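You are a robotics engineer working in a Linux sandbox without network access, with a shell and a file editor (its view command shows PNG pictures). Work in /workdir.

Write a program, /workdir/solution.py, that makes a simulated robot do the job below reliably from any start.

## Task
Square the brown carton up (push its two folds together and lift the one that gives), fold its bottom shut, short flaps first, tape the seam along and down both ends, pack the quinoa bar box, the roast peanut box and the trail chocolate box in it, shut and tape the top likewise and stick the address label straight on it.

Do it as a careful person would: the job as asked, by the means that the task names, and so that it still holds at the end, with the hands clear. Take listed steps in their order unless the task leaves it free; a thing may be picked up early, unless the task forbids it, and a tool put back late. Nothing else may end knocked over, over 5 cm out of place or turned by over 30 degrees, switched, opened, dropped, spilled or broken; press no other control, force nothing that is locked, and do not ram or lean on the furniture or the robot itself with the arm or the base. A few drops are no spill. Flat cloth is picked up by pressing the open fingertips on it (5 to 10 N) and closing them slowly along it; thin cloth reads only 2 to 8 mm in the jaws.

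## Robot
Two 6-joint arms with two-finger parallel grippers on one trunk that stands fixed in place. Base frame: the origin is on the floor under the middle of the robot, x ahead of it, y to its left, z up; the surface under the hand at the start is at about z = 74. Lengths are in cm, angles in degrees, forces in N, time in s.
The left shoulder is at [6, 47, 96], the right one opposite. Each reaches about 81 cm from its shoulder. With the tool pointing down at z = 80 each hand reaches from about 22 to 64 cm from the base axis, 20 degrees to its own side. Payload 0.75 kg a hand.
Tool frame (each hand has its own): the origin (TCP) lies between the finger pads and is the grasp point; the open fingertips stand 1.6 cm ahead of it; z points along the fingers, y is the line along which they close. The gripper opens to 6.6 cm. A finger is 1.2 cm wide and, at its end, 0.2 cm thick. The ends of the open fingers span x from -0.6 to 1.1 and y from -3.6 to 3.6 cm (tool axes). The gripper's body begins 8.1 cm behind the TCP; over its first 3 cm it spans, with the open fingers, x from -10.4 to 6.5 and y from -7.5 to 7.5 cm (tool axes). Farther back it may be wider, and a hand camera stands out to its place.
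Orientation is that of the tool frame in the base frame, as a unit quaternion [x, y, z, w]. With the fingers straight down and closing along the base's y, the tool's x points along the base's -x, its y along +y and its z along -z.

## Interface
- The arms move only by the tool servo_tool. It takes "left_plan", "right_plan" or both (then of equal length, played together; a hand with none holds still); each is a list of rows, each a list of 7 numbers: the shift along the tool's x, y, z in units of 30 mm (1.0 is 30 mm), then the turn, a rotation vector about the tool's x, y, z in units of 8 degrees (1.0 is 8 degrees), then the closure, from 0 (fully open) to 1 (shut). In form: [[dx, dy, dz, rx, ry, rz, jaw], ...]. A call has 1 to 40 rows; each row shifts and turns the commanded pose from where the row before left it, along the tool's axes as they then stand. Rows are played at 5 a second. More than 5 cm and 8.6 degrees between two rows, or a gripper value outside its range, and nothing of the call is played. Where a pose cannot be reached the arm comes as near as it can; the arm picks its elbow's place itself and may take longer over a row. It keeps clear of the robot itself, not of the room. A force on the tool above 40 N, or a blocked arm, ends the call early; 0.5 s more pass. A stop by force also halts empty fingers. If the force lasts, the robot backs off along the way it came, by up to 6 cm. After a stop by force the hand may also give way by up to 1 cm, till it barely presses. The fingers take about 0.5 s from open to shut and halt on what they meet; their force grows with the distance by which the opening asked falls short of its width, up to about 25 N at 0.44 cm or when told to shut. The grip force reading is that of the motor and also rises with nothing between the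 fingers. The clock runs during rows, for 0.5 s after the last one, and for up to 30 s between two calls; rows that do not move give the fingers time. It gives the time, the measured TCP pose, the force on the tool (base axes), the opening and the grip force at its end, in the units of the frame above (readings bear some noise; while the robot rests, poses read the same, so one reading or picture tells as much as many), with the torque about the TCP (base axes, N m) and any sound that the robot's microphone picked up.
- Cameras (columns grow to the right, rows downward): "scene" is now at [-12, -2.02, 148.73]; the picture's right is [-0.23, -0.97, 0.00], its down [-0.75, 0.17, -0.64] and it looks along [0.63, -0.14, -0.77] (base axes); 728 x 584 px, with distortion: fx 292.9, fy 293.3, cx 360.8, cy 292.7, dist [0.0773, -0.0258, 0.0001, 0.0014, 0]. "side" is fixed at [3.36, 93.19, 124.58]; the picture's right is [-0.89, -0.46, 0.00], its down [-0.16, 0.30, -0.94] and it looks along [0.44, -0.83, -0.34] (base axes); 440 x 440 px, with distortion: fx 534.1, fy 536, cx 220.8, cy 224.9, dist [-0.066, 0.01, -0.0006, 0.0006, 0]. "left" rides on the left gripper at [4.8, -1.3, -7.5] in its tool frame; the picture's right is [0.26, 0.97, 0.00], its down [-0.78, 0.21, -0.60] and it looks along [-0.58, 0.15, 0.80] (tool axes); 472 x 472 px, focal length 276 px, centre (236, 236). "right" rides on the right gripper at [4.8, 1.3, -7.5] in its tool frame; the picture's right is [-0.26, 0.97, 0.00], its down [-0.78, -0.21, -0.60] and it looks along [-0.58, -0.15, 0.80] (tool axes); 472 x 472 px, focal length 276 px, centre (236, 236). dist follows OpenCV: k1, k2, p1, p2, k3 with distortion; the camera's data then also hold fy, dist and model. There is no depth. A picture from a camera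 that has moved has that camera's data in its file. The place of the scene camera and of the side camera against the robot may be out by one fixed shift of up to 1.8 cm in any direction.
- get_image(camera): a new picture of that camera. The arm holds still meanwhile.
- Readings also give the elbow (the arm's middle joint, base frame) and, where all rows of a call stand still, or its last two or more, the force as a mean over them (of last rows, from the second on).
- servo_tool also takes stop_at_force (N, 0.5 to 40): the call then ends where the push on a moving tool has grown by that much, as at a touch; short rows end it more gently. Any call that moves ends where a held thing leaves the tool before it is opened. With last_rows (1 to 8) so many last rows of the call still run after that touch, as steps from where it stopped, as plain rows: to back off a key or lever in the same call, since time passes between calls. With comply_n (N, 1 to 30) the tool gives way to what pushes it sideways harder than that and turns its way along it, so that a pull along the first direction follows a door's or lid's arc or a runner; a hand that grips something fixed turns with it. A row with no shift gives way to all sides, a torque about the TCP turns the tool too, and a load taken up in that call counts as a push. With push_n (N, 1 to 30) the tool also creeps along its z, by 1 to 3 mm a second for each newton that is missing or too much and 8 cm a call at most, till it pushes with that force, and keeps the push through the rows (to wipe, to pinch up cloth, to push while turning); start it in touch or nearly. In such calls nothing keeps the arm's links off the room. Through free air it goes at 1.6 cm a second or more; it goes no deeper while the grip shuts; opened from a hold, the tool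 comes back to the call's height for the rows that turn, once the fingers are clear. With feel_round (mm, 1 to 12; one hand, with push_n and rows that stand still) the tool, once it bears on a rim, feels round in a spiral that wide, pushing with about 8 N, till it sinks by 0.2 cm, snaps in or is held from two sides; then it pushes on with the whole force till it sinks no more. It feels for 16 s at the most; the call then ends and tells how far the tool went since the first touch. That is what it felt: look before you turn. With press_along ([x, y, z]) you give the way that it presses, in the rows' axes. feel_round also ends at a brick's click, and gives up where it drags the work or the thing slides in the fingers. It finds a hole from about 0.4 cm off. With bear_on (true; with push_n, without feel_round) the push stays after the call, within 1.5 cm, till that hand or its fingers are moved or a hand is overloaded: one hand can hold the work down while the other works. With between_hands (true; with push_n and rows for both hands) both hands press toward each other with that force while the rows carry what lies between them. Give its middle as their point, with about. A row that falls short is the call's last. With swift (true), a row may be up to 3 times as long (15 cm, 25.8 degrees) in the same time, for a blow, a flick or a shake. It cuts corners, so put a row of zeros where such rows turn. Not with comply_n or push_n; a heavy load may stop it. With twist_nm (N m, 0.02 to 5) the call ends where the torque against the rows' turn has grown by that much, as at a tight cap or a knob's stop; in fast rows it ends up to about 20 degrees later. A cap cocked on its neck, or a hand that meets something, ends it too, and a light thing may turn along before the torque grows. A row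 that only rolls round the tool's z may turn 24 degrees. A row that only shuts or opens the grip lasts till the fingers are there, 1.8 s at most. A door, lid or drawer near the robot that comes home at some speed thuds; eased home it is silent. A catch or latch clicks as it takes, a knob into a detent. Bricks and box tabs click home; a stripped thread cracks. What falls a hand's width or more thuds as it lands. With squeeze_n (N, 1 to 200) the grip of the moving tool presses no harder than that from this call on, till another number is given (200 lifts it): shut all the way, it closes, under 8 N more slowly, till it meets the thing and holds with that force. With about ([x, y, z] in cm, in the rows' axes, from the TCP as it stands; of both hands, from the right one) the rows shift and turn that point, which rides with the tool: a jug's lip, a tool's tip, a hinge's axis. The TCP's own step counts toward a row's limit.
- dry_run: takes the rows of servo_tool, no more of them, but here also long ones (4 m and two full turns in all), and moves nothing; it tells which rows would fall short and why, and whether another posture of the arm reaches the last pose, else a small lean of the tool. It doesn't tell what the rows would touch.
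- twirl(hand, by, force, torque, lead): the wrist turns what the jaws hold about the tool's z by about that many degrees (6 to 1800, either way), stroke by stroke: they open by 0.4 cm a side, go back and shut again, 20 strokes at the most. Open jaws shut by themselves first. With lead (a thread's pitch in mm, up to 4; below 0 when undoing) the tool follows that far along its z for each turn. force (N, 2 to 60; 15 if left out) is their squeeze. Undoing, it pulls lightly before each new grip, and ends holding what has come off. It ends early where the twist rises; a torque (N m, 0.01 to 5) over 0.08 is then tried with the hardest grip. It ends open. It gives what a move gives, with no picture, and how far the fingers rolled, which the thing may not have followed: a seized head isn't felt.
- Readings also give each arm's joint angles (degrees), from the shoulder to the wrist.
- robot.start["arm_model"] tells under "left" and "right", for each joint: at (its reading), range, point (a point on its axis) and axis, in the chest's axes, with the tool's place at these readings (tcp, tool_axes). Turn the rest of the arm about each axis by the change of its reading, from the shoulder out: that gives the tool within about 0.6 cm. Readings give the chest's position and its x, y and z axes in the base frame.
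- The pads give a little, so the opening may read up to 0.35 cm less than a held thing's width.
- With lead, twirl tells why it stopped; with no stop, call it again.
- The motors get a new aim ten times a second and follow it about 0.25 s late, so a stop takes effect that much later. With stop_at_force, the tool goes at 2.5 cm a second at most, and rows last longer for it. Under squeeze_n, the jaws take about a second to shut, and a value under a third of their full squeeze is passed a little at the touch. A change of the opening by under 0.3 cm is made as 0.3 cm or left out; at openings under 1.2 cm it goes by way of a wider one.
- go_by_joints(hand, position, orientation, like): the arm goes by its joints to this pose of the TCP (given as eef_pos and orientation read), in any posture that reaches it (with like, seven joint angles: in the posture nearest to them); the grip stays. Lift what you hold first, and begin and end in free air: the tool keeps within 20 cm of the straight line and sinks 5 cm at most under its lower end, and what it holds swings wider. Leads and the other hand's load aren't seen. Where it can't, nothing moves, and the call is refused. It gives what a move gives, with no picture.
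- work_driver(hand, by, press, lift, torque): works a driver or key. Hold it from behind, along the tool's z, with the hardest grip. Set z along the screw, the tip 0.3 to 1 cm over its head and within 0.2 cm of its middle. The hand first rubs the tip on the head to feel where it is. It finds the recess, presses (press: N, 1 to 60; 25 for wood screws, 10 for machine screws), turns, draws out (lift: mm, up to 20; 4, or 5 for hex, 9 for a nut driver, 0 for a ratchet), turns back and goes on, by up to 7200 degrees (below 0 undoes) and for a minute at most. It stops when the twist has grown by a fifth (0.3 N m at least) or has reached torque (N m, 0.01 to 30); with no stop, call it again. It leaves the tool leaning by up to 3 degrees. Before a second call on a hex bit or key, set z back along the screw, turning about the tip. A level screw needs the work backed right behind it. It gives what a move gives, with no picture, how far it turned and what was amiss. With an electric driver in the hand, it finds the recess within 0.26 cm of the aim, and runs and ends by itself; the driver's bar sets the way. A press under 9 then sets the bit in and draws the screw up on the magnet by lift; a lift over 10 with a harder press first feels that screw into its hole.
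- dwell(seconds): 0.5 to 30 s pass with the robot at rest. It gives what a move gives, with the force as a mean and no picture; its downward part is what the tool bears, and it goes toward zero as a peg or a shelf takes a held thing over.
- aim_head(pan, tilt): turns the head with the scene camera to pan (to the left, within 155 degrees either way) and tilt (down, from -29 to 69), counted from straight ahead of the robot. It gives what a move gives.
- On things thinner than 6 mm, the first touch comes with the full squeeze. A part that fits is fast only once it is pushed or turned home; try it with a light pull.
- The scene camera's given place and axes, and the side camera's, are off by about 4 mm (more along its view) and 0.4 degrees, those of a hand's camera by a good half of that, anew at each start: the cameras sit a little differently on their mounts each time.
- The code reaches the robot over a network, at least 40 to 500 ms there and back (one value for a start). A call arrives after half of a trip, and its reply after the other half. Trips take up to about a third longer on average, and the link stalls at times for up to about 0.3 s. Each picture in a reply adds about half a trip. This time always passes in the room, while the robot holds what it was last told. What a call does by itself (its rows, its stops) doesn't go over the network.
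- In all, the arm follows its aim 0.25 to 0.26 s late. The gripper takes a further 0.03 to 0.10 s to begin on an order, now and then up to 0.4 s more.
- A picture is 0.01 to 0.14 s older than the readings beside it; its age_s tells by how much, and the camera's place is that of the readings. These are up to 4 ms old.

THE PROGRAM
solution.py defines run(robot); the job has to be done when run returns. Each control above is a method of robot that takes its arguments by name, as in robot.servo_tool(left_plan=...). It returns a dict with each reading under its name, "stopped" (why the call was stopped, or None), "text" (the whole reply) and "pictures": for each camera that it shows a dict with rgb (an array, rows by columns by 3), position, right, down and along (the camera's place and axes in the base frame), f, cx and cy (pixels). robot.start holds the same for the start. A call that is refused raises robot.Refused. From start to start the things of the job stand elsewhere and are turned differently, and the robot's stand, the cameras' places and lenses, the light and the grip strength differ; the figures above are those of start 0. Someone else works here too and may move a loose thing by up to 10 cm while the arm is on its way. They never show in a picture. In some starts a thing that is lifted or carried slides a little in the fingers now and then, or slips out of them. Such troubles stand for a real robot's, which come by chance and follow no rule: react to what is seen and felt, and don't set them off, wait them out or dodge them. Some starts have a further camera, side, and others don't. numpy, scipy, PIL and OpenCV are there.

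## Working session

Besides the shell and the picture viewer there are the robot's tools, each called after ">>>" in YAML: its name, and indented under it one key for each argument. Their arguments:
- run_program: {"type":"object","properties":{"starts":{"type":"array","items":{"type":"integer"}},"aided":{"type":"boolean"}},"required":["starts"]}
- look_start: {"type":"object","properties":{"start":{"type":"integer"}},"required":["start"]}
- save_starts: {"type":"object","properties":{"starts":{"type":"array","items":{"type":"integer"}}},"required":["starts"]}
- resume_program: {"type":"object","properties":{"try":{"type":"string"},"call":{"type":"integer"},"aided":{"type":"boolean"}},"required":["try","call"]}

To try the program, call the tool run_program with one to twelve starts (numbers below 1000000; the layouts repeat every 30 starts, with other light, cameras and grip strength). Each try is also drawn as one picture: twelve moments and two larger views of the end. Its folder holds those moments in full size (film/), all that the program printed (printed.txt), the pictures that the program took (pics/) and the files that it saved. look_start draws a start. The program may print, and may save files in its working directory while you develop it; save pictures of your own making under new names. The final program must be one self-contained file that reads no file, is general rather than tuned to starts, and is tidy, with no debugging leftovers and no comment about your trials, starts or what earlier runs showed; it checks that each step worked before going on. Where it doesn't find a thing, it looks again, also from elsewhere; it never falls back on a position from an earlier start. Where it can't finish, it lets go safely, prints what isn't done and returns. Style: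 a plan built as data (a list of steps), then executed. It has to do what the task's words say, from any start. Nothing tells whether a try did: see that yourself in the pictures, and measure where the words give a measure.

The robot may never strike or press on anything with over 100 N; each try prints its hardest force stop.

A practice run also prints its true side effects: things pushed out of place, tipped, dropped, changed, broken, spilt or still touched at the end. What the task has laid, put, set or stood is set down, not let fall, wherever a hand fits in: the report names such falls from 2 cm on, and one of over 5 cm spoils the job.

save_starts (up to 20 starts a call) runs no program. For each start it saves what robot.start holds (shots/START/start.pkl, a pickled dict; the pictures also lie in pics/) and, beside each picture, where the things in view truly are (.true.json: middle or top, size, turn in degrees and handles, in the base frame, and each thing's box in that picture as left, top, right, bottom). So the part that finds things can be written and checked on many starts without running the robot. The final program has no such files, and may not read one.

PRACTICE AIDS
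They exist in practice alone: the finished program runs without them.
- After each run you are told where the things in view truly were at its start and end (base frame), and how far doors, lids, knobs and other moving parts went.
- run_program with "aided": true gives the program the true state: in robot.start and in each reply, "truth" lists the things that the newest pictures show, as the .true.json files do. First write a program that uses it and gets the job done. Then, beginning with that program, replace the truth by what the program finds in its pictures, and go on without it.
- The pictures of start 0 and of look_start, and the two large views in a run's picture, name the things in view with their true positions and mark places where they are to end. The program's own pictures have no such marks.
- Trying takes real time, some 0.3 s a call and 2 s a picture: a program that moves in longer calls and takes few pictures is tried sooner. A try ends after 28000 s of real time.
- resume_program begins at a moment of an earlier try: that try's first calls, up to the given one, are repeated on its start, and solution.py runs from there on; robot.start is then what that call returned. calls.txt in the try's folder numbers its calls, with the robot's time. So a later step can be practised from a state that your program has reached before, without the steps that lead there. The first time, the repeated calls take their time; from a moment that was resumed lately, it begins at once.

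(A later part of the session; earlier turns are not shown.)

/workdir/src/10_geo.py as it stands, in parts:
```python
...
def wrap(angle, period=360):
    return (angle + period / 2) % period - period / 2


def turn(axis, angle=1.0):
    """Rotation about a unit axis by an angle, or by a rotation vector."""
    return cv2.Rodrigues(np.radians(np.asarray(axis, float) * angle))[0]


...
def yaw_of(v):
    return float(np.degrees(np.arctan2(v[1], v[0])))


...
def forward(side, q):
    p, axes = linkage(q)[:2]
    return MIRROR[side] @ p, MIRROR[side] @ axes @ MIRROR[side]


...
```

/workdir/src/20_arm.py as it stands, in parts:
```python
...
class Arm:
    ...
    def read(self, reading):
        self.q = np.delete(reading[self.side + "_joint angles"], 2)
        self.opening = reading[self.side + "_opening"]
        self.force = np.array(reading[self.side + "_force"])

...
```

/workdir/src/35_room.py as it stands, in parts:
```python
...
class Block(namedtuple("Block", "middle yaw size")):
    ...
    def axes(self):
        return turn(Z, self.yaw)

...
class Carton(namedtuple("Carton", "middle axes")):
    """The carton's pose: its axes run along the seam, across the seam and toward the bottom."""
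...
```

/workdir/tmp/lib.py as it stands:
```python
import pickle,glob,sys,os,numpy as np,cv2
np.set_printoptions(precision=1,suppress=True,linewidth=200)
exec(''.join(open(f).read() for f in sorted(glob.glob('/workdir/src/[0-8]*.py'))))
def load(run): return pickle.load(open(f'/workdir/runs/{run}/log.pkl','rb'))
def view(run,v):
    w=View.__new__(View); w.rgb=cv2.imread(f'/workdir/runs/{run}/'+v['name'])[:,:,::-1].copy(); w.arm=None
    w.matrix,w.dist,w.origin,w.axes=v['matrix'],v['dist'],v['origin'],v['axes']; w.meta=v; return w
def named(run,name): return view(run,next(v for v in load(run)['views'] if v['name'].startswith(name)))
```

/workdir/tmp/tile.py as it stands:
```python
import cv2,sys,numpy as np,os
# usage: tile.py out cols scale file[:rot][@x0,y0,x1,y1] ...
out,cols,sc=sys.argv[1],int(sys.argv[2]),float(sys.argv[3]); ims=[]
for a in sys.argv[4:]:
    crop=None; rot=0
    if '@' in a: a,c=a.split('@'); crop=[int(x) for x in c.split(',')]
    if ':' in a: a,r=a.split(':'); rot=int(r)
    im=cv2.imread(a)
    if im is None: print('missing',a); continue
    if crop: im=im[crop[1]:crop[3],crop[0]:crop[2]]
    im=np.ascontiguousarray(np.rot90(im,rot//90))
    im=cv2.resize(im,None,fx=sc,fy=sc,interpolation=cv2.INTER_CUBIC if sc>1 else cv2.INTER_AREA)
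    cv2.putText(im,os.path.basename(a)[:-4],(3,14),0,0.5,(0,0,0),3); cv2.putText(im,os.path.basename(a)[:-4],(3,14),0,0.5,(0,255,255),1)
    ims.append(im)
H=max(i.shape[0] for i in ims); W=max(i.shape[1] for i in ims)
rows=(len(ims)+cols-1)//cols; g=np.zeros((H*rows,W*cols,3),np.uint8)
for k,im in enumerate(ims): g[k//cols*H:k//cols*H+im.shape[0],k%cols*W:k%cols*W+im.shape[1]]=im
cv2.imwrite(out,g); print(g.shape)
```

>>> resume_program:
  try: "064_start0"
  call: 234
  aided: true

```text
start 0: the program ran to its end; ended at 1372 s after 345 calls; force stops 0; side effects: none; picture: runs/066_start0/film.png
truly, at the start (base frame, cm): brown carton middle [43.7, -30.6, 74.2], turned -99.0 degrees; quinoa bar box middle [35.8, -8.7, 75.9], turned -24.0 degrees; brown carton inside top [39.3, -29.9, 81.8], turned -99.0 degrees; roast peanut box middle [36.1, 1.1, 76.0], turned 1.0 degrees; trail chocolate box middle [47.6, -3.7, 75.5], turned -84.0 degrees; address label middle [59.8, -2.3, 81.5], turned -124.0 degrees; brown carton left bottom flap middle [35.9, -25.8, 74.8], turned to 0.0 degrees (shut 90.0, open 0.0); brown carton front bottom flap middle [35.0, -29.2, 74.2], turned to 0.0 degrees (shut 90.0, open 0.0); brown carton left wall middle [44.3, -27.1, 74.8], turned to 2.0 degrees (shut 90.0, open 0.0); brown carton back bottom flap middle [32.7, -44.0, 75.1], turned to 0.0 degrees (shut 90.0, open 0.0); brown carton back wall middle [41.4, -45.4, 75.1], turned to 178.0 degrees (shut 90.0, open 0.0); brown carton left top flap middle [52.7, -28.4, 74.8], turned to 0.0 degrees (shut 90.0, open 0.0); brown carton front top flap middle [52.5, -31.9, 74.2], turned to 0.0 degrees (shut 90.0, open 0.0); brown carton back top flap middle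 [50.2, -46.7, 75.1], turned to 0.0 degrees (shut 90.0, open 0.0)
truly, at the end (base frame, cm): brown carton middle [22.4, -21.8, 79.2], turned 98.0 degrees; quinoa bar box middle [28.9, -17.6, 76.6], turned -170.0 degrees; brown carton inside top [30.0, -20.8, 74.8], turned 98.0 degrees; roast peanut box middle [28.9, -23.0, 76.6], turned -170.0 degrees; trail chocolate box middle [29.3, -21.4, 80.0], turned -170.0 degrees; address label middle [32.5, -10.1, 84.3], turned -168.0 degrees; red tape gun middle [54.1, -70.2, 76.9], turned -9.0 degrees; brown carton left wall middle [31.5, -31.6, 79.3], turned to 88.1 degrees (shut 90.0, open 0.0); brown carton left top flap middle [30.8, -27.9, 84.0], turned to 89.1 degrees (shut 90.0, open 0.0); brown carton front top flap middle [25.4, -21.4, 86.6], turned to 52.4 degrees (shut 90.0, open 0.0); brown carton left bottom flap middle [30.8, -27.9, 74.6], turned to 89.7 degrees (shut 90.0, open 0.0)
truly, parts that move: brown carton left bottom flap turns from 90 (shut) to 0 (open) degrees: 0 at the start, 0 to 139.5 on the way, 89.7 at the end; brown carton front bottom flap turns from 90 (shut) to 0 (open) degrees: 0 at the start, -1.4 to 91 on the way, 89.9 at the end; brown carton left wall turns from 90 (shut) to 0 (open) degrees: 2 at the start, 2 to 135 on the way, 88.1 at the end; brown carton back bottom flap turns from 90 (shut) to 0 (open) degrees: 0 at the start, -0.1 to 91 on the way, 89.9 at the end; brown carton back wall turns from 90 (shut) to 0 (open) degrees: 178 at the start, 45 to 178 on the way, 91.9 at the end; brown carton left top flap turns from 90 (shut) to 0 (open) degrees: 0 at the start, 0 to 147.2 on the way, 89.1 at the end; brown carton front top flap turns from 90 (shut) to 0 (open)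 degrees: 0 at the start, -70.4 to 90.5 on the way, 52.4 at the end; brown carton back top flap turns from 90 (shut) to 0 (open) degrees: 0 at the start, -67.1 to 28.9 on the way, -42.6 at the end
1 lag [-0.1 -0.1 -0.2] [ 2.  2. -4.] L [-0.  -0.3 -0.1] 
#516 corner [25.2, -23.7, 79.2] 125.0 90 [90.0, 90.1, 90.4] piv -3 lag [-0.5  0.1 -0.3] [ 4.  0. 15.] L [-0.  -0.3 -0.1] 
#519 top [25.2, -23.7, 79.2] 125.0 90 [90.0, 90.1, 90.4] piv -3 lag [-0.7  0.4 -0.2] [ 1. -2. 10.] L [-0.  -0.3 -0.1] 
#525 edge [25.8, -23.0, 79.2] 117.0 90 [90.0, 90.0, 53.3] piv -2 lag [ 1.  -0.8  0.5] [ 1. -5. -5.] L [ 0.8 -0.4  2.1] 
#531 round [25.8, -23.0, 79.3] 117.0 90 [90.0, 90.0, 53.3] piv -3 lag [-0.6 -0.7 -0.7] [ 1. -4. -2.] L [ 0.8 -0.4  2.1] 
#533 down [25.8, -23.0, 79.3] 117.0 90 [90.0, 90.0, 53.3] piv -4 lag [-2.   1.1 -0.1] [-3.  4. -2.] L [ 0.8 -0.4  2.1] 
#535 cut [25.8, -23.0, 79.3] 117.0 90 [90.0, 90.0, 53.4] piv -3 lag [-0.1 -0.5 -0. ] [ 1. -4. -4.] L [ 0.8 -0.4  2.1] 
#540 taped [26.0, -22.8, 79.2] 115.0 90 [90.0, 90.0, 53.0] piv -1 lag [-0.6 -0.2 -0.3] [-1.  1. -3.] L [ 0.2 -0.2 -0.3] 
-- put_gun+ from call 540
#546 gun [26.0, -22.8, 79.2] 115.0 90 {'leftT': 89.2, 'frontT': 53.0, 'backT': -38.5, 'rightT': 85.8} L tip[ 29.8  44.2 102.7] lag[ 0.2 -0.2 -0.3] F[ 1.  0. -2.] R tip[ 29.8 -62.1 102.4] lag[0.2 0.1 0. ] F[ 3. -2.  1.]
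{'name': 'red tape gun', 'centre': [54.1, -70.2, 76.9], 'size': [30.7, 12.5, 5.8], 'yaw': -9.0, 'tilt': 0, 'foot_top_z': [74.0, 79.8], 'handles': [[44.6, -70.4, 76.9]]}
-- far_look+ from call 546
-- take_label+ from call 550
19 1.61
#559 shut [59.8, -2.3, 81.7] -124.0 0 [7.6, 11.4, 0.0] [81.5, 81.9] tip [56.3  0.6 81.9] lag [-0.1  0.  -0. ] [-8.  8.  5.] 0.06  [62.0, -3.7, 77.7]
#561 peeled [60.5, -2.8, 89.1] -124.0 40 [7.6, 11.4, 0.0] [85.6, 92.5] tip [57.9 -0.7 92.5] lag [0.2 0.2 0.3] [ 1. -1. -2.] 0.0  [62.0, -3.7, 77.7]
-- stick_label+ from call 561
#564 over [36.4, -19.6, 93.1] -153.0 25 [7.6, 11.4, 0.0] [90.8, 95.5] tip [ 34.7 -15.5  95.2] lag [ 0.1 -0.  -0.3] [-3.  5.  1.] 0.0  [62.0, -3.7, 77.7]
#567 laid [35.0, -18.2, 86.7] -153.0 29 [7.6, 11.4, 0.0] [83.9, 89.5] tip [ 34.1 -13.5  85. ] lag [-0.1 -0.2  0.2] [ 0. -0.  2.] 0.0  [62.0, -3.7, 77.7]
#571 pressed [34.5, -15.7, 86.4] -151.0 104 [7.6, 11.4, 0.0] [83.5, 89.2] tip [ 34.3 -13.5  84.9] lag [-0.3 -0.2  0.2] [-1. -1.  2.] 0.0  [62.0, -3.7, 77.7]
#575 out [32.8, -10.7, 86.8] -165.0 14 [7.6, 11.4, 0.0] [85.4, 88.2] tip [32.4 -6.2 88.5] lag [-0.3 -0.1  0.4] [ 2. -4. -2.] 1.22  [62.0, -3.7, 77.7]
#579 done [32.5, -10.1, 84.3] -168.0 4 [7.6, 11.4, 0.0] [83.4, 85.1] tip [ 30.1  44.  102.8] lag [-0.1 -0.  -0.4] [ 1. -0. -3.] 6.56  [62.0, -3.7, 77.7]
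end at call 579 stick_label+
```

```bash
cd /workdir && cut -c1-260 runs/066_start0/printed.txt | head -90
```

```text
-- take_gun from call 234
-- tape_4.2 from call 242
pivot 9.691319434193593
#251 up [30.8, -20.1, 86.6] -46.0 90 [90.3, 90.3] piv -1 lag [-0.2  0.1  0.2] [ 1.  0. -5.] L [ 0.1  0.1 -0. ] rip
#256 over [30.8, -20.1, 86.6] -46.0 90 [90.3, 90.3] piv -1 lag [0.1 0.  0.1] [ 5.  3. -2.] L [ 0.1  0.1 -0. ] 
#258 corner [30.8, -20.1, 86.6] -46.0 90 [90.8, 91.0] piv -2 lag [-0.5 -0.  -0.5] [ 4.  1. 17.] L [-0.   0.1  0. ] snap, rip
#261 top [30.8, -20.1, 86.6] -46.0 90 [91.0, 91.0] piv -2 lag [-0.4  0.6 -0.5] [ 3.  1. 10.] L [0.  0.1 0. ] rip, rip rip, rip
#267 edge [31.1, -19.8, 86.6] -46.0 90 [90.7, 90.9] piv -2 lag [ 1.4 -1.   1. ] [ 0. -6. -6.] L [ 0.2  0.2 -0.2] snap
#273 round [31.1, -19.8, 86.6] -46.0 90 [90.7, 90.9] piv -2 lag [-0.2 -0.3 -0.6] [ 2. -7. -5.] L [ 0.2  0.2 -0.2] 
#275 down [31.1, -19.8, 86.6] -46.0 90 [90.7, 90.9] piv -16 lag [-2.3  1.4  0.7] [-2.  5. -7.] L [ 0.2  0.2 -0.2] 
#277 cut [31.1, -19.8, 86.6] -46.0 90 [90.7, 90.8] piv -11 lag [ 0.2 -0.3  0.2] [-0. -6. -4.] L [ 0.2  0.3 -0.2] 
#283 taped [31.1, -19.8, 86.6] -46.0 90 [90.4, 90.4] piv -2 lag [-0.4 -0.3 -0.2] [-0. -1. -2.] L [ 0.  -0.  -0.3] 
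-- put_gun from call 283
#290 gun [31.1, -19.8, 86.6] -46.0 90 {'leftB': 90.7, 'frontB': 90.4, 'left wall': 90.6, 'backB': 90.4, 'backT': 2.7, 'rightB': 90.3} L tip[ 30.   44.  102.7] lag[ 0.  -0.  -0.3] F[ 3. -1.  1.] R tip[ 29.9 -61.9 102.4] lag[ 0.1 -0.1  0. ] F[ 4. -2.  2.]
{'name': 'red tape gun', 'centre': [53.4, -70.5, 76.9], 'size': [30.7, 12.5, 5.8], 'yaw': -10.0, 'tilt': 0, 'foot_top_z': [74.0, 79.8], 'handles': [[43.9, -70.5, 76.9]]}
-- far_look from call 290
-- mark from call 294
-- turn_over+ from call 294
grips [(array([ 0.3, -0.9, -0.2]), array([-0.8, -0.4,  0.5])), (array([-0.3,  0.8, -0.5]), array([-0.4, -0.6, -0.7]))]
#298 held [31.6, -20.2, 86.6] -44.0 90 {} L tip[38.1 -4.2 84.6] lag[ 0.2 -0.3  0.5] F[ 7.  4. -2.] R tip[ 26.5 -15.6  85.3] lag[-0.  -0.2 -0.2] F[-6. -6. -0.]
#300 mid [32.6, -19.0, 91.3] -31.0 93 {} L tip[35.3 -2.1 93.6] lag[ 0.2 -0.1  0.5] F[ 7.  1. -3.] R tip[ 27.  -15.9  96.3] lag[-0.1 -0.  -0.2] F[-4. -5.  1.]
#302 down [32.5, -16.5, 85.4] -98.0 91 {} L tip[34.3 -0.7 91.2] lag[ 0.4 -0.   0.2] F[0. 4. 2.] R tip[ 32.4 -16.9  92. ] lag[-0.   0.  -0.7] F[-2. -6.  5.]
#305 quarter [32.5, -16.5, 85.4] -98.0 91 {} L tip[ 29.7  44.  102.6] lag[ 0.3 -0.  -0.2] F[3. 0. 1.] R tip[ 29.8 -61.9 102.6] lag[ 0.2 -0.1 -0.2] F[ 3. -2.  1.]
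W [1.4 9.9 0. ] [ 1.4  9.9 -0. ] {'name': 'brown carton', 'centre': [32.5, -16.5, 85.4], 'size': [22.0, 10.1, 0.4], 'yaw': -98.0, 'tilt': 91, 'foot_top_z': [74.4, 96.3]} {'name': 'brown carton inside', 'top': [38.1, -9.5, 85.3], 'size': [20.8, 13.8], 'yaw': -9
grips [(array([ 0.2, -0.9,  0.3]), array([-0.5, -0.4, -0.8])), (array([ 0.2,  1. , -0. ]), array([-1. ,  0.2,  0. ]))]
#310 held [32.9, -16.5, 85.4] -98.0 91 {} L tip[31.1 -0.3 85.5] lag[-0.2 -0.1 -0. ] F[-2. 11.  2.] R tip[ 29.1 -16.5  85.7] lag[-0.4  0.2 -0.2] F[-2. -9. -2.]
#312 mid [33.3, -14.4, 87.8] -174.0 95 {} L tip[31.9  1.8 89.8] lag[ 0.  -0.   0.2] F[-0.  7. -3.] R tip[ 30.  -14.4  90. ] lag[-0.4  0.2  0. ] F[-2. -8.  0.]
#314 down [33.1, -10.6, 79.2] 176.0 90 {} L tip[35.7  4.9 83.7] lag[-0.   0.1 -0.6] F[-4. 11.  8.] R tip[ 34.  -11.3  83.6] lag[-0.6  0.4 -0.5] F[-2. -9.  8.]
#318 over [33.1, -10.7, 79.2] 175.0 90 {} L tip[ 29.7  44.  102.7] lag[ 0.3  0.  -0.3] F[ 2. -0.  2.] R tip[ 30.1 -62.  102.3] lag[-0.1  0.   0.1] F[-3.  2. -1.]
-- bend_(0,_(0,+ from call 318
[((7, 1), 39.32189484954285), ((-1, 1), 25.300260577953104)]
0.26 0.26
#324 bent [32.8, -10.4, 79.2] 175.0 90 {'frontT': -69.6, 'backT': -14.9} L tip[27.3  6.1 87.6] lag[0.3 0.2 0.1] F[ 3. -7. -2.] R tip[ 33.6 -13.9  85.5] lag[ 0.2 -0.4 -0.2] F[0. 4. 4.]
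#330 rest [33.0, -10.6, 79.2] 175.0 90 {'frontT': -40.4, 'backT': -3.9} 
-- pack_quinoa_2.9_0.7+ from call 330
#341 down [33.0, -10.6, 79.3] 175.0 90 {'frontT': -40.4, 'backT': -3.9} L tip[30.7 -4.2 77.2] lag[-0.  -0.2 -0. ] F[ 1. -1.  1.] R tip[ 30.  -62.  102.4] lag[ 0.  0. -0.] F[-2.  2. -2.]
{'name': 'quinoa bar box', 'centre': [30.2, -3.7, 76.7], 'size': [9.0, 4.8, 3.8], 'yaw': -95.0, 'tilt': 1, 'foot_top_z': [74.8, 78.7]}
{'name': 'quinoa bar box', 'centre': [30.4, -3.7, 76.6], 'size': [9.0, 4.8, 3.8], 'yaw': -95.0, 'tilt': 8, 'foot_top_z': [74.4, 78.8]}
#347 packed [33.0, -10.5, 79.2] 175.0 90 {'frontT': -40.4, 'backT': -3.9} 
-- pack_roast_-2.8_0.7+ from call 347
#358 down [32.9, -10.5, 79.2] 175.0 90 {'frontT': -40.4, 'backT': -3.9} L tip[36.5 -4.8 77.7] lag[-0.1  0.1 -0.3] F[ 2. -1.  3.] R tip[ 30.  -62.  102.4] lag[ 0.  0. -0.] F[-2.  1. -1.]
{'name': 'roast peanut box', 'centre': [36.0, -4.3, 77.3], 'size': [7.5, 5.2, 4.0], 'yaw': -95.0, 'tilt': 0, 'foot_top_z': [75.2, 79.3]}
{'name': 'roast peanut box', 'centre': [35.8, -4.2, 76.6], 'size': [7.5, 5.2, 4.0], 'yaw': -95.0, 'tilt': 5, 'foot_top_z': [74.3, 78.8]}
#364 packed [32.7, -10.5, 79.2] 175.0 90 {'frontT': -40.4, 'backT': -3.9} 
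-- pack_trail_0_4.5+ from call 364
#375 down [32.7, -10.5, 79.2] 175.0 90 {'frontT': -40.4, 'backT': -3.9} L tip[33.3 -4.5 80.1] lag[-0.   0.   0.1] F[0. 0. 0.] R tip[ 30.  -62.  102.4] lag[ 0.  0. -0.] F[-2.  1. -2.]
{'name': 'trail chocolate box', 'centre': [32.7, -4.0, 80.1], 'size': [10.0, 4.5, 3.0], 'yaw': -95.0, 'tilt': 0, 'foot_top_z': [78.5, 81.6]}
{'name': 'trail chocolate box', 'centre': [32.7, -4.1, 80.0], 'size': [10.0, 4.5, 3.0], 'yaw': -95.0, 'tilt': 1, 'foot_top_z': [78.4, 81.5]}
#381 packed [32.7, -10.5, 79.2] 175.0 90 {'frontT': -40.3, 'backT': -3.9} 
-- bend_(-10,_(-41,+ from call 381
[((7, 1), 46.75610464385751), ((-1, 1), 23.61874903713992)]
0.29 0.26
#387 bent [32.6, -10.3, 79.2] 174.0 90 {'frontT': 20.0, 'backT': -8.0} L tip[27.2  6.1 87.6] lag[ 0.  -0.   0.2] F[ 2. -2. -0.] R tip[34.2 -9.4 87.7] lag[-0.4  0.2 -0.1] F[-3. -6. -1.]
#393 rest [32.5, -10.3, 79.2] 174.0 90 {'frontT': -3.5, 'backT': -3.9} 
-- swing_folding_93+ from call 393
#398 pinched [32.6, -10.3, 79.2] 174.0 90 {'backT': -3.9} L tip[ 29.9  44.2 102.6] lag[ 0.1 -0.2 -0.2] F[-1.  0. -3.] R tip[ 32.5 -10.4  87.6] lag[ 0.  -0.   0.2] F[-1. -1.  0.]
0.26
#403 swung [28.2, -13.7, 79.2] 95.0 90 {'backT': -3.9} 
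-- fold_True+ from call 403
#418 down [28.3, -13.3, 79.2] 96.0 90 {'leftT': 111.2, 'backT': -3.9} L tip[35.  -1.6 87.2] lag[-0.2 -0.1  0. ] F[ 2. -1. -3.] R tip[ 36.6 -20.2  83.5] lag[-0.2  0.2  0.1] F[-0.  2.  2.]
#421 let [28.3, -13.3, 79.2] 96.0 90 {'leftT': 66.4, 'backT': -3.9} 
#434 down [28.3, -13.5, 79.2] 96.0 90 {'leftT': 66.4, 'backT': -3.9, 'rightT': 108.0} L tip[35.6 -6.  83.6] lag[-0.4 -0.2  0.1] F[-2.  2.  5.] R tip[ 37.1 -24.5  83.4] lag[-0.2 -0.1 -0. ] F[ 1. -1. -2.]
#437 let [28.3, -13.5, 79.2] 96.0 90 {'leftT': 66.4, 'backT': -3.9, 'rightT': 65.5} 
#447 both [28.3, -13.5, 79.2] 96.0 90 {'leftT': 147.1, 'backT': -3.9, 'rightT': 134.5} L tip[35.9 -4.9 82.7] lag[-0.7 -0.1 -1. ] F[-4. 15. 16.] R tip[ 36.9 -21.7  82.2] lag[-0.3  0.4 -0.4] F[ -3. -11.  20.]
#451 folded [28.2, -13.5, 79.2] 96.0 90 {'leftT': 89.3, 'backT': -3.9, 'rightT': 81.3} 
-- swing_taping_136+ from call 451
#456 pinched [27.9, -13.6, 79.2] 96.0 90 {'leftT': 89.2, 'backT': -3.9, 'rightT': 81.2} L tip[ 29.9  44.1 102.6] lag[ 0.1 -0.1 -0.2] F[ 1. -0. -2.] R tip[ 28.3 -13.6  87.7] lag[-0.   0.1  0.2] F[2. 1. 2.]
0.26
#461 swung [30.9, -20.3, 79.2] 135.0 90 {'leftT': 89.2, 'backT': -3.9, 'rightT': 81.2} 
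-- fold_False+ from call 461
#470 down [31.0, -20.6, 79.2] 136.0 90 {'leftT': 89.1, 'frontT': 51.6, 'rightT': 86.3} L tip[41.9 -9.2 87.3] lag[ 0.2 -0.  -0.1] F[ 2.  0. -1.] R tip[ 34.  -17.3  88.5] lag[-0.1 -0.2 -0.3] F[-3. -3.  6.]
#473 let [31.0, -20.6, 79.2] 136.0 90 {'leftT': 89.1, 'frontT': 19.7, 'rightT': 81.2} 
#480 down [31.0, -20.4, 79.2] 135.0 90 {'leftT': 89.1, 'frontT': 24.5, 'backT': 22.3, 'rightT': 82.8} L tip[ 41.6 -11.   88.7] lag[-2.7 -1.4 -0.5] F[ 5. 12.  7.] R tip[ 31.9 -19.6  87. ] lag[0.  0.2 0.2] F[-1. -7.  2.]
#483 let [30.5, -20.4, 79.2] 135.0 90 {'leftT': 89.1, 'frontT': 19.7, 'backT': 12.2, 'rightT': 81.5} 
#487 both [27.2, -22.6, 79.2] 131.0 90 {'leftT': 90.0, 'frontT': 90.3, 'backT': 12.2, 'rightT': 90.0} L tip[ 39.2 -12.2  84.2] lag[-0.9 -0.8  0.9] F[-2.  6.  6.] R tip[ 34.4 -17.   84.6] lag[0.  0.1 0.4] F[-2. -2. 10.]
#491 folded [25.3, -23.7, 79.2] 125.0 90 {'leftT': 89.2, 'frontT': 51.4, 'backT': 12.2, 'rightT': 85.9} 
-- take_gun+ from call 491
-- tape_3.0+ from call 499
pivot 11.427154610545166
#509 up [25.2, -23.7, 79.2] 125.0 90 [90.0, 90.0, 90.3] piv -1 lag [-0.4  0.  -0.2] [ 1. -1. -7.] L [-0.  -0.3 -0.1] 
#514 over [25.2, -23.7, 79.2] 125.0 90 [90.0, 90.1, 90.3] piv -1 lag [-0.1 -0.1 -0.2] [ 2.  2. -4.] L [-0.  -0.3 -0.1] 
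#516 corner [25.2, -23.7, 79.2] 125.0 90 [90.0, 90.1, 90.4] piv -3 lag [-0.5  0.1 -0.3] [ 4.  0. 15.] L [-0.  -0.3 -0.1] 
#519 top [25.2, -23.7, 79.2] 125.0 90 [90.0, 90.1, 90.4] piv -3 lag [-0.7  0.4 -0.2] [ 1. -2. 10.] L [-0.  -0.3 -0.1] 
#525 edge [25.8, -23.0, 79.2] 117.0 90 [90.0, 90.0, 53.3] piv -2 lag [ 1.  -0.8  0.5] [ 1. -5. -5.] L [ 0.8 -0.4  2.1] 
#531 round [25.8, -23.0, 79.3] 117.0 90 [90.0, 90.0, 53.3] piv -3 lag [-0.6 -0.7 -0.7] [ 1. -4. -2.] L [ 0.8 -0.4  2.1] 
#533 down [25.8, -23.0, 79.3] 117.0 90 [90.0, 90.0, 53.3] piv -4 lag [-2.   1.1 -0.1] [-3.  4. -2.] L [ 0.8 -0.4  2.1] 
#535 cut [25.8, -23.0, 79.3] 117.0 90 [90.0, 90.0, 53.4] piv -3 lag [-0.1 -0.5 -0. ] [ 1. -4. -4.] L [ 0.8 -0.4  2.1] 
#540 taped [26.0, -22.8, 79.2] 115.0 90 [90.0, 90.0, 53.0] piv -1 lag [-0.6 -0.2 -0.3] [-1.  1. -3.] L [ 0.2 -0.2 -0.3] 
-- put_gun+ from call 540
#546 gun [26.0, -22.8, 79.2] 115.0 90 {'leftT': 89.2, 'frontT': 53.0, 'backT': -38.5, 'rightT': 85.8} L tip[ 29.8  44.2 102.7] lag[ 0.2 -0.2 -0.3] F[ 1.  0. -2.] R tip[ 29.8 -62.1 102.4] lag[0.2 0.1 0. ] F[ 3. -2.  1.]
```

View /workdir/runs/066_start0/film.png

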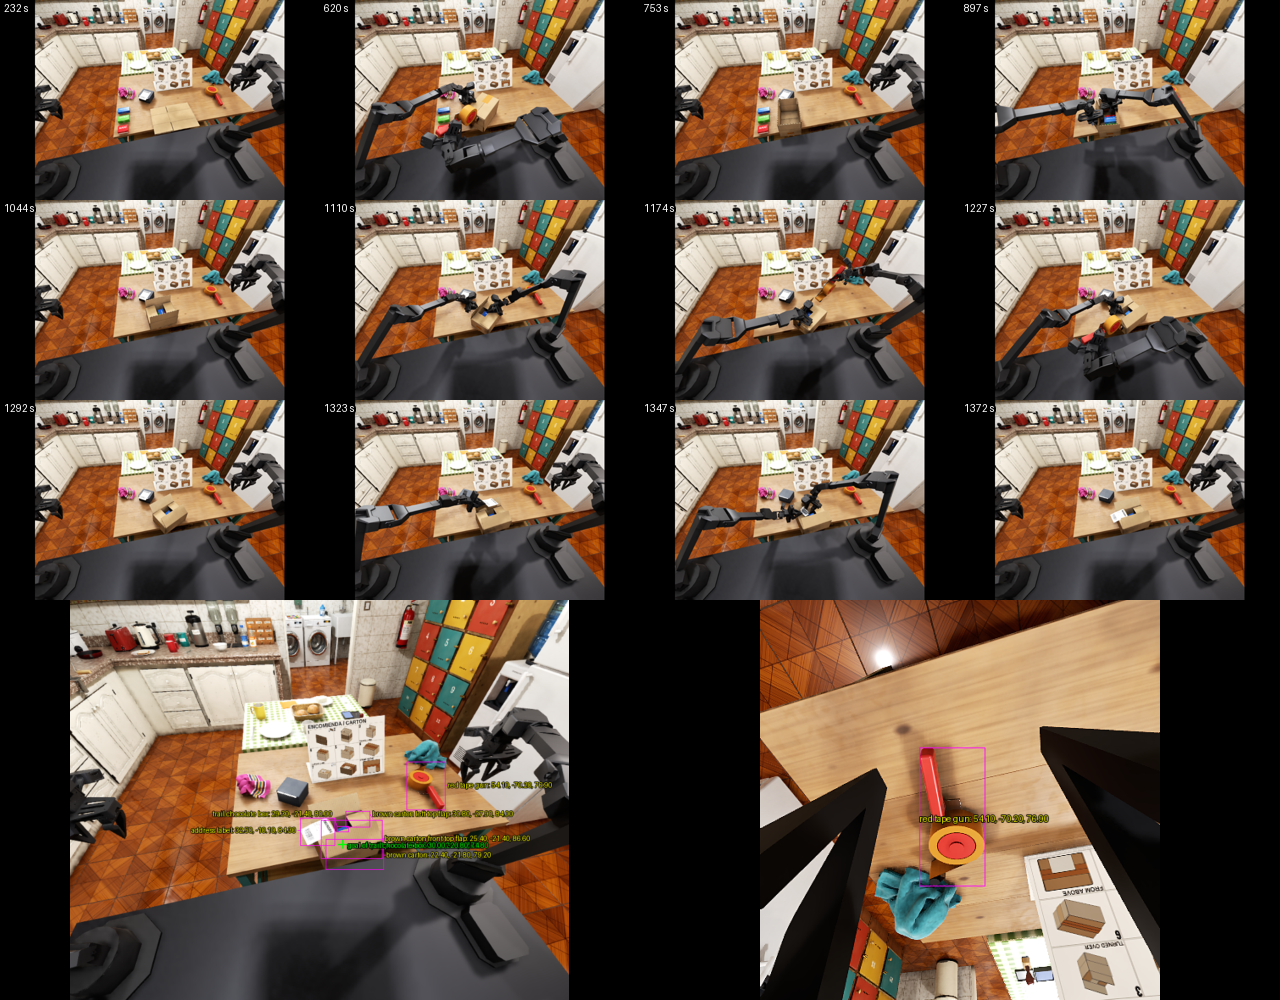

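```bash
cd /workdir && cat > tmp/tp.py <<'E'
# tp.py run from to : roller track in carton axes
exec(open('tmp/lib.py').read())
run,a,b=sys.argv[1],int(sys.argv[2]),int(sys.argv[3]); L=load(run)
snaps=sorted(L['snaps'].values(),key=lambda s:s['n'])
S=next((s for s in snaps if s['n']>a and np.linalg.norm(s['arms'][1]['lever'])>5),snaps[-1]); R=S['arms'][1]; lever=R['lever']; hold=S['job']['gun_hold']
c=Carton(*S['job']['carton'][1:]); yaw=wrap(yaw_of(c.axes[:,0])-130,180)+130; A=turn(Z,yaw); top=c.middle+Z*5.3
print('lever',lever)
for e in L['log']:
    if a<=e['n']<=b:
        r=e['r']; p,ax=forward('right',np.delete(r['right_joint angles'],2)+R['zero']); g=e['goal']['right']; u=(ax@hold)[:,0]@A
        print(e['n'],'%.1f'%r['time_s'],'goal',(g[0]+g[1]@lever-top)@A,'is',(p+ax@lever-top)@A,'lean %.0f side %.0f'%(np.degrees(np.arctan2(-u[0],-u[2])),np.degrees(np.arcsin(u[1]))),'push',g[3]@A,'F',(np.array(r['right_force'])@A).round(),r['right_opening'],r.get('heard') or '')
E
python3 tmp/tp.py 066_start0 248 279; python3 tmp/tile.py tmp/t.png 3 1.6 runs/066_start0/258scorner.png@230,170,530,430 runs/066_start0/267sedge.png@230,170,530,430 runs/066_start0/273sround.png@230,170,530,430 runs/066_start0/275sdown.png@230,170,530,430 runs/066_start0/290sgun.png@230,170,530,430 runs/066_start0/29?rfar.png@80,100,380,360
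```

```text
lever [13.2  3.2 13. ]
248 567.7 goal [-14.6   0.   -4.2] is [-14.9   0.   -4.2] lean -25 side -0 push [0. 0. 0.] F [ 0.  1. -3.] 2.18 
249 569.5 goal [-12.6   0.   -4.2] is [-13.    0.1  -4.5] lean -24 side 0 push [ 5. -0. -0.] F [-5. -2. -5.] 2.21 rip
250 574.4 goal [-12.6   0.   -0.6] is [-12.8  -0.1  -0.8] lean -25 side -0 push [0. 0. 0.] F [-0. -1. -5.] 2.3 
252 577.5 goal [-12.8   0.    1.8] is [-12.8   0.2   1.4] lean -13 side 1 push [0. 0. 0.] F [-1. -2. -5.] 2.24 
253 581.0 goal [-10.2   0.    2. ] is [-10.   -0.2   2. ] lean -1 side -0 push [0. 0. 0.] F [-2. -4. -2.] 2.18 
254 581.8 goal [-10.2   0.    2. ] is [-10.   -0.1   2. ] lean -1 side -0 push [0. 0. 0.] F [-2. -6. -3.] 2.18 
255 582.6 goal [-10.2   0.    2. ] is [-10.1   0.    1.9] lean -0 side -0 push [0. 0. 0.] F [-1. -6. -2.] 2.18 
257 584.9 goal [-10.2   0.    1.2] is [-10.5  -0.4   1.7] lean -1 side -1 push [  0.   0. -12.] F [-2. -3. 17.] 2.18 snap, rip
259 587.6 goal [-7.  -0.   1.2] is [-7.8 -0.1  1.7] lean 3 side -1 push [  0.   0. -12.] F [-2. -3. 11.] 2.18 rip, rip
260 590.6 goal [-3.   0.   1.2] is [-3.7  0.1  1.7] lean 9 side -1 push [  0.   0. -12.] F [-2. -3. 10.] 2.18 rip, rip
262 598.0 goal [-3.   0.   1.2] is [-3.6  0.1  1.8] lean 9 side -1 push [  0.   0. -12.] F [-1. -1. 10.] 2.18 
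263 601.0 goal [ 0.5 -0.   1.2] is [-0.1 -0.4  1.7] lean 16 side -1 push [  0.   0. -12.] F [-2.  1. 11.] 2.18 
264 603.9 goal [ 4.  -0.   1.2] is [ 3.7 -0.1  1.6] lean 22 side -1 push [  0.   0. -12.] F [-2.  2.  8.] 2.18 
265 608.7 goal [ 9.  -0.   1.2] is [10.   0.3  1.2] lean 37 side -1 push [  0.   0. -12.] F [-4.  2.  1.] 2.21 snap
266 611.0 goal [10.9 -0.   1.2] is [12.6  0.3  0.2] lean 40 side -1 push [  0.   0. -11.] F [-4.  4. -6.] 2.18 
268 613.9 goal [12.6  0.   1.2] is [12.8 -0.8  2.1] lean 48 side -3 push [0. 0. 0.] F [-4.  4. -5.] 2.18 
269 615.9 goal [13.4 -0.   0.2] is [13.7 -0.9  1.2] lean 54 side -3 push [0. 0. 0.] F [-5.  3. -5.] 2.18 
270 616.7 goal [13.4 -0.   0.2] is [14.  -0.8  1.2] lean 54 side -3 push [0. 0. 0.] F [ 1.  1. -5.] 2.18 
271 618.6 goal [13.1 -0.  -1. ] is [14.1 -1.   0. ] lean 59 side -4 push [0. 0. 0.] F [-5.  4. -5.] 2.18 
272 619.4 goal [12.6 -0.  -1. ] is [12.6 -0.4 -0.4] lean 60 side -1 push [0. 0. 0.] F [-6.  4. -5.] 2.18 
274 623.7 goal [12.6 -0.  -3.1] is [ 9.9 -0.6 -3.8] lean 62 side 3 push [-14.   0.  -0.] F [ 5. -2. -7.] 2.4 
276 629.2 goal [13.  -0.  -3.3] is [13.3 -0.1 -3.5] lean 39 side 0 push [0. 0. 0.] F [-4.  4. -4.] 2.3 
278 634.7 goal [-0.   0.   9.2] is [ 0.  -0.1  9.2] lean 10 side -0 push [0. 0. 0.] F [ 1. -2. -4.] 2.24 
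279 637.3 goal [-0.   0.   9.2] is [ 0.1 -0.1  9.2] lean 10 side -0 push [0. 0. 0.] F [-0. -2. -5.] 2.24 
missing runs/066_start0/29?rfar.png
(832, 1440, 3)[ WARN:0@0.116] global loadsave.cpp:275 findDecoder imread_('runs/066_start0/29?rfar.png'): can't open/read file: check file path/integrity
```

View /workdir/tmp/t.png

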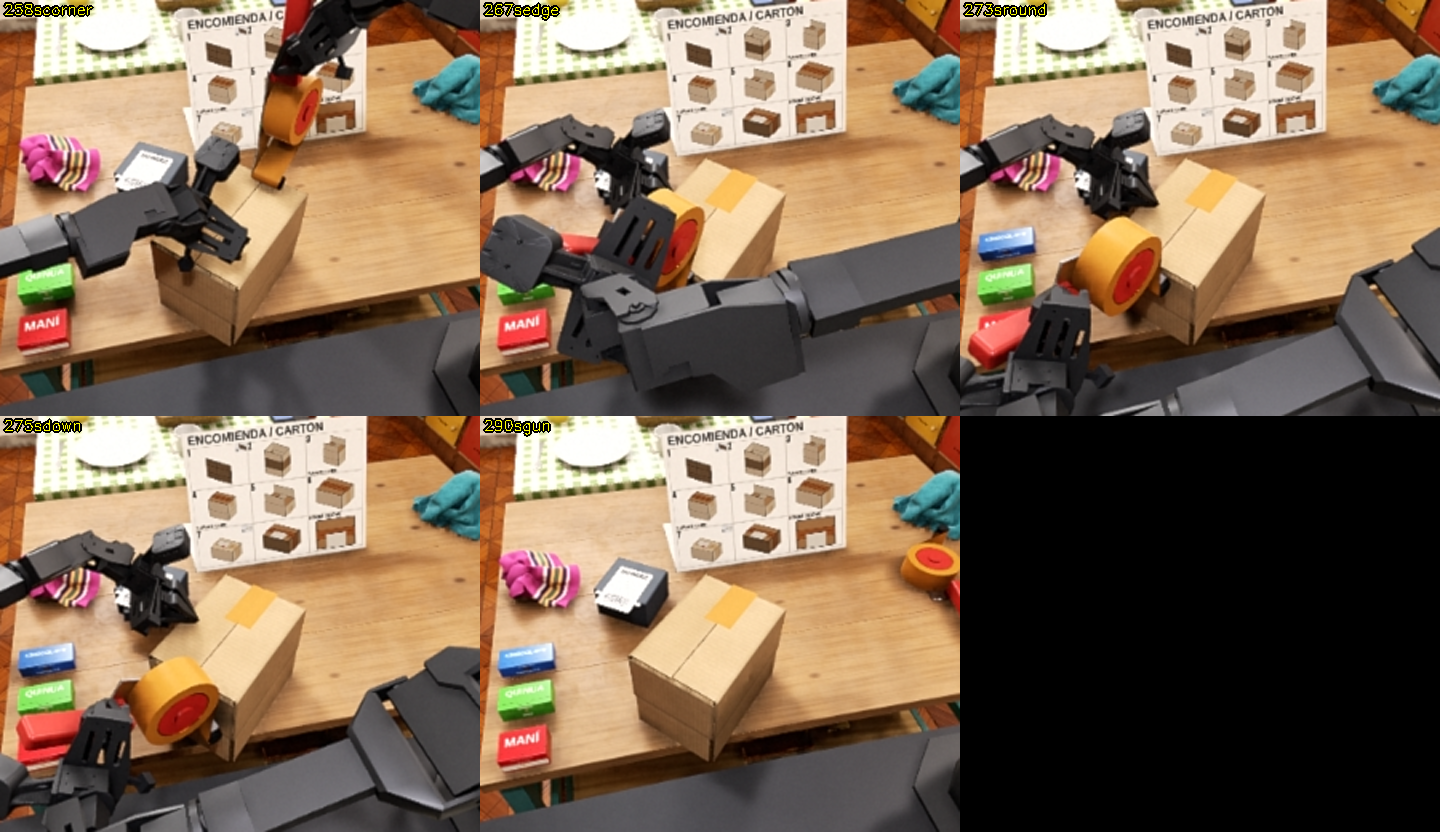

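```bash
cd /workdir && ls runs/066_start0/ | grep far; grep -l "rip" runs/*/printed.txt | tr '\n' ' '; for r in $(grep -l " rip" runs/*/printed.txt); do echo $r $(grep -o "rip" $r | wc -l) $(grep -o snap $r | wc -l) $(grep -m1 "from call" $r) $(tail -3 $r | grep "end at"); done
```

```text
293rfar.png
549rfar.png
runs/027_start3/printed.txt runs/028_start3/printed.txt runs/037_start3/printed.txt runs/039_start3/printed.txt runs/047_start3/printed.txt runs/048_start3/printed.txt runs/049_start3/printed.txt runs/050_start3/printed.txt runs/051_start3/printed.txt runs/052_start3/printed.txt runs/054_start3/printed.txt runs/055_start3/printed.txt runs/058_start1/printed.txt runs/058_start7/printed.txt runs/064_start0/printed.txt runs/066_start0/printed.txt runs/037_start3/printed.txt 3 0 end at call 186
runs/039_start3/printed.txt 2 1 end at call 206
runs/047_start3/printed.txt 14 4 end at call 270
runs/048_start3/printed.txt 11 1 end at call 273
runs/049_start3/printed.txt 1 1 end at call 283
runs/050_start3/printed.txt 15 1 -- tape from call 231 end at call 266
runs/051_start3/printed.txt 16 1 -- tape from call 231 end at call 275
runs/054_start3/printed.txt 10 2 -- take_gun from call 490 end at call 529
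runs/055_start3/printed.txt 16 4 -- take_gun from call 490 end at call 541
runs/058_start7/printed.txt 3 1 -- calibrate from call 0 end at call 245 far_look
runs/066_start0/printed.txt 8 2 -- take_gun from call 234 end at call 579 stick_label+
```

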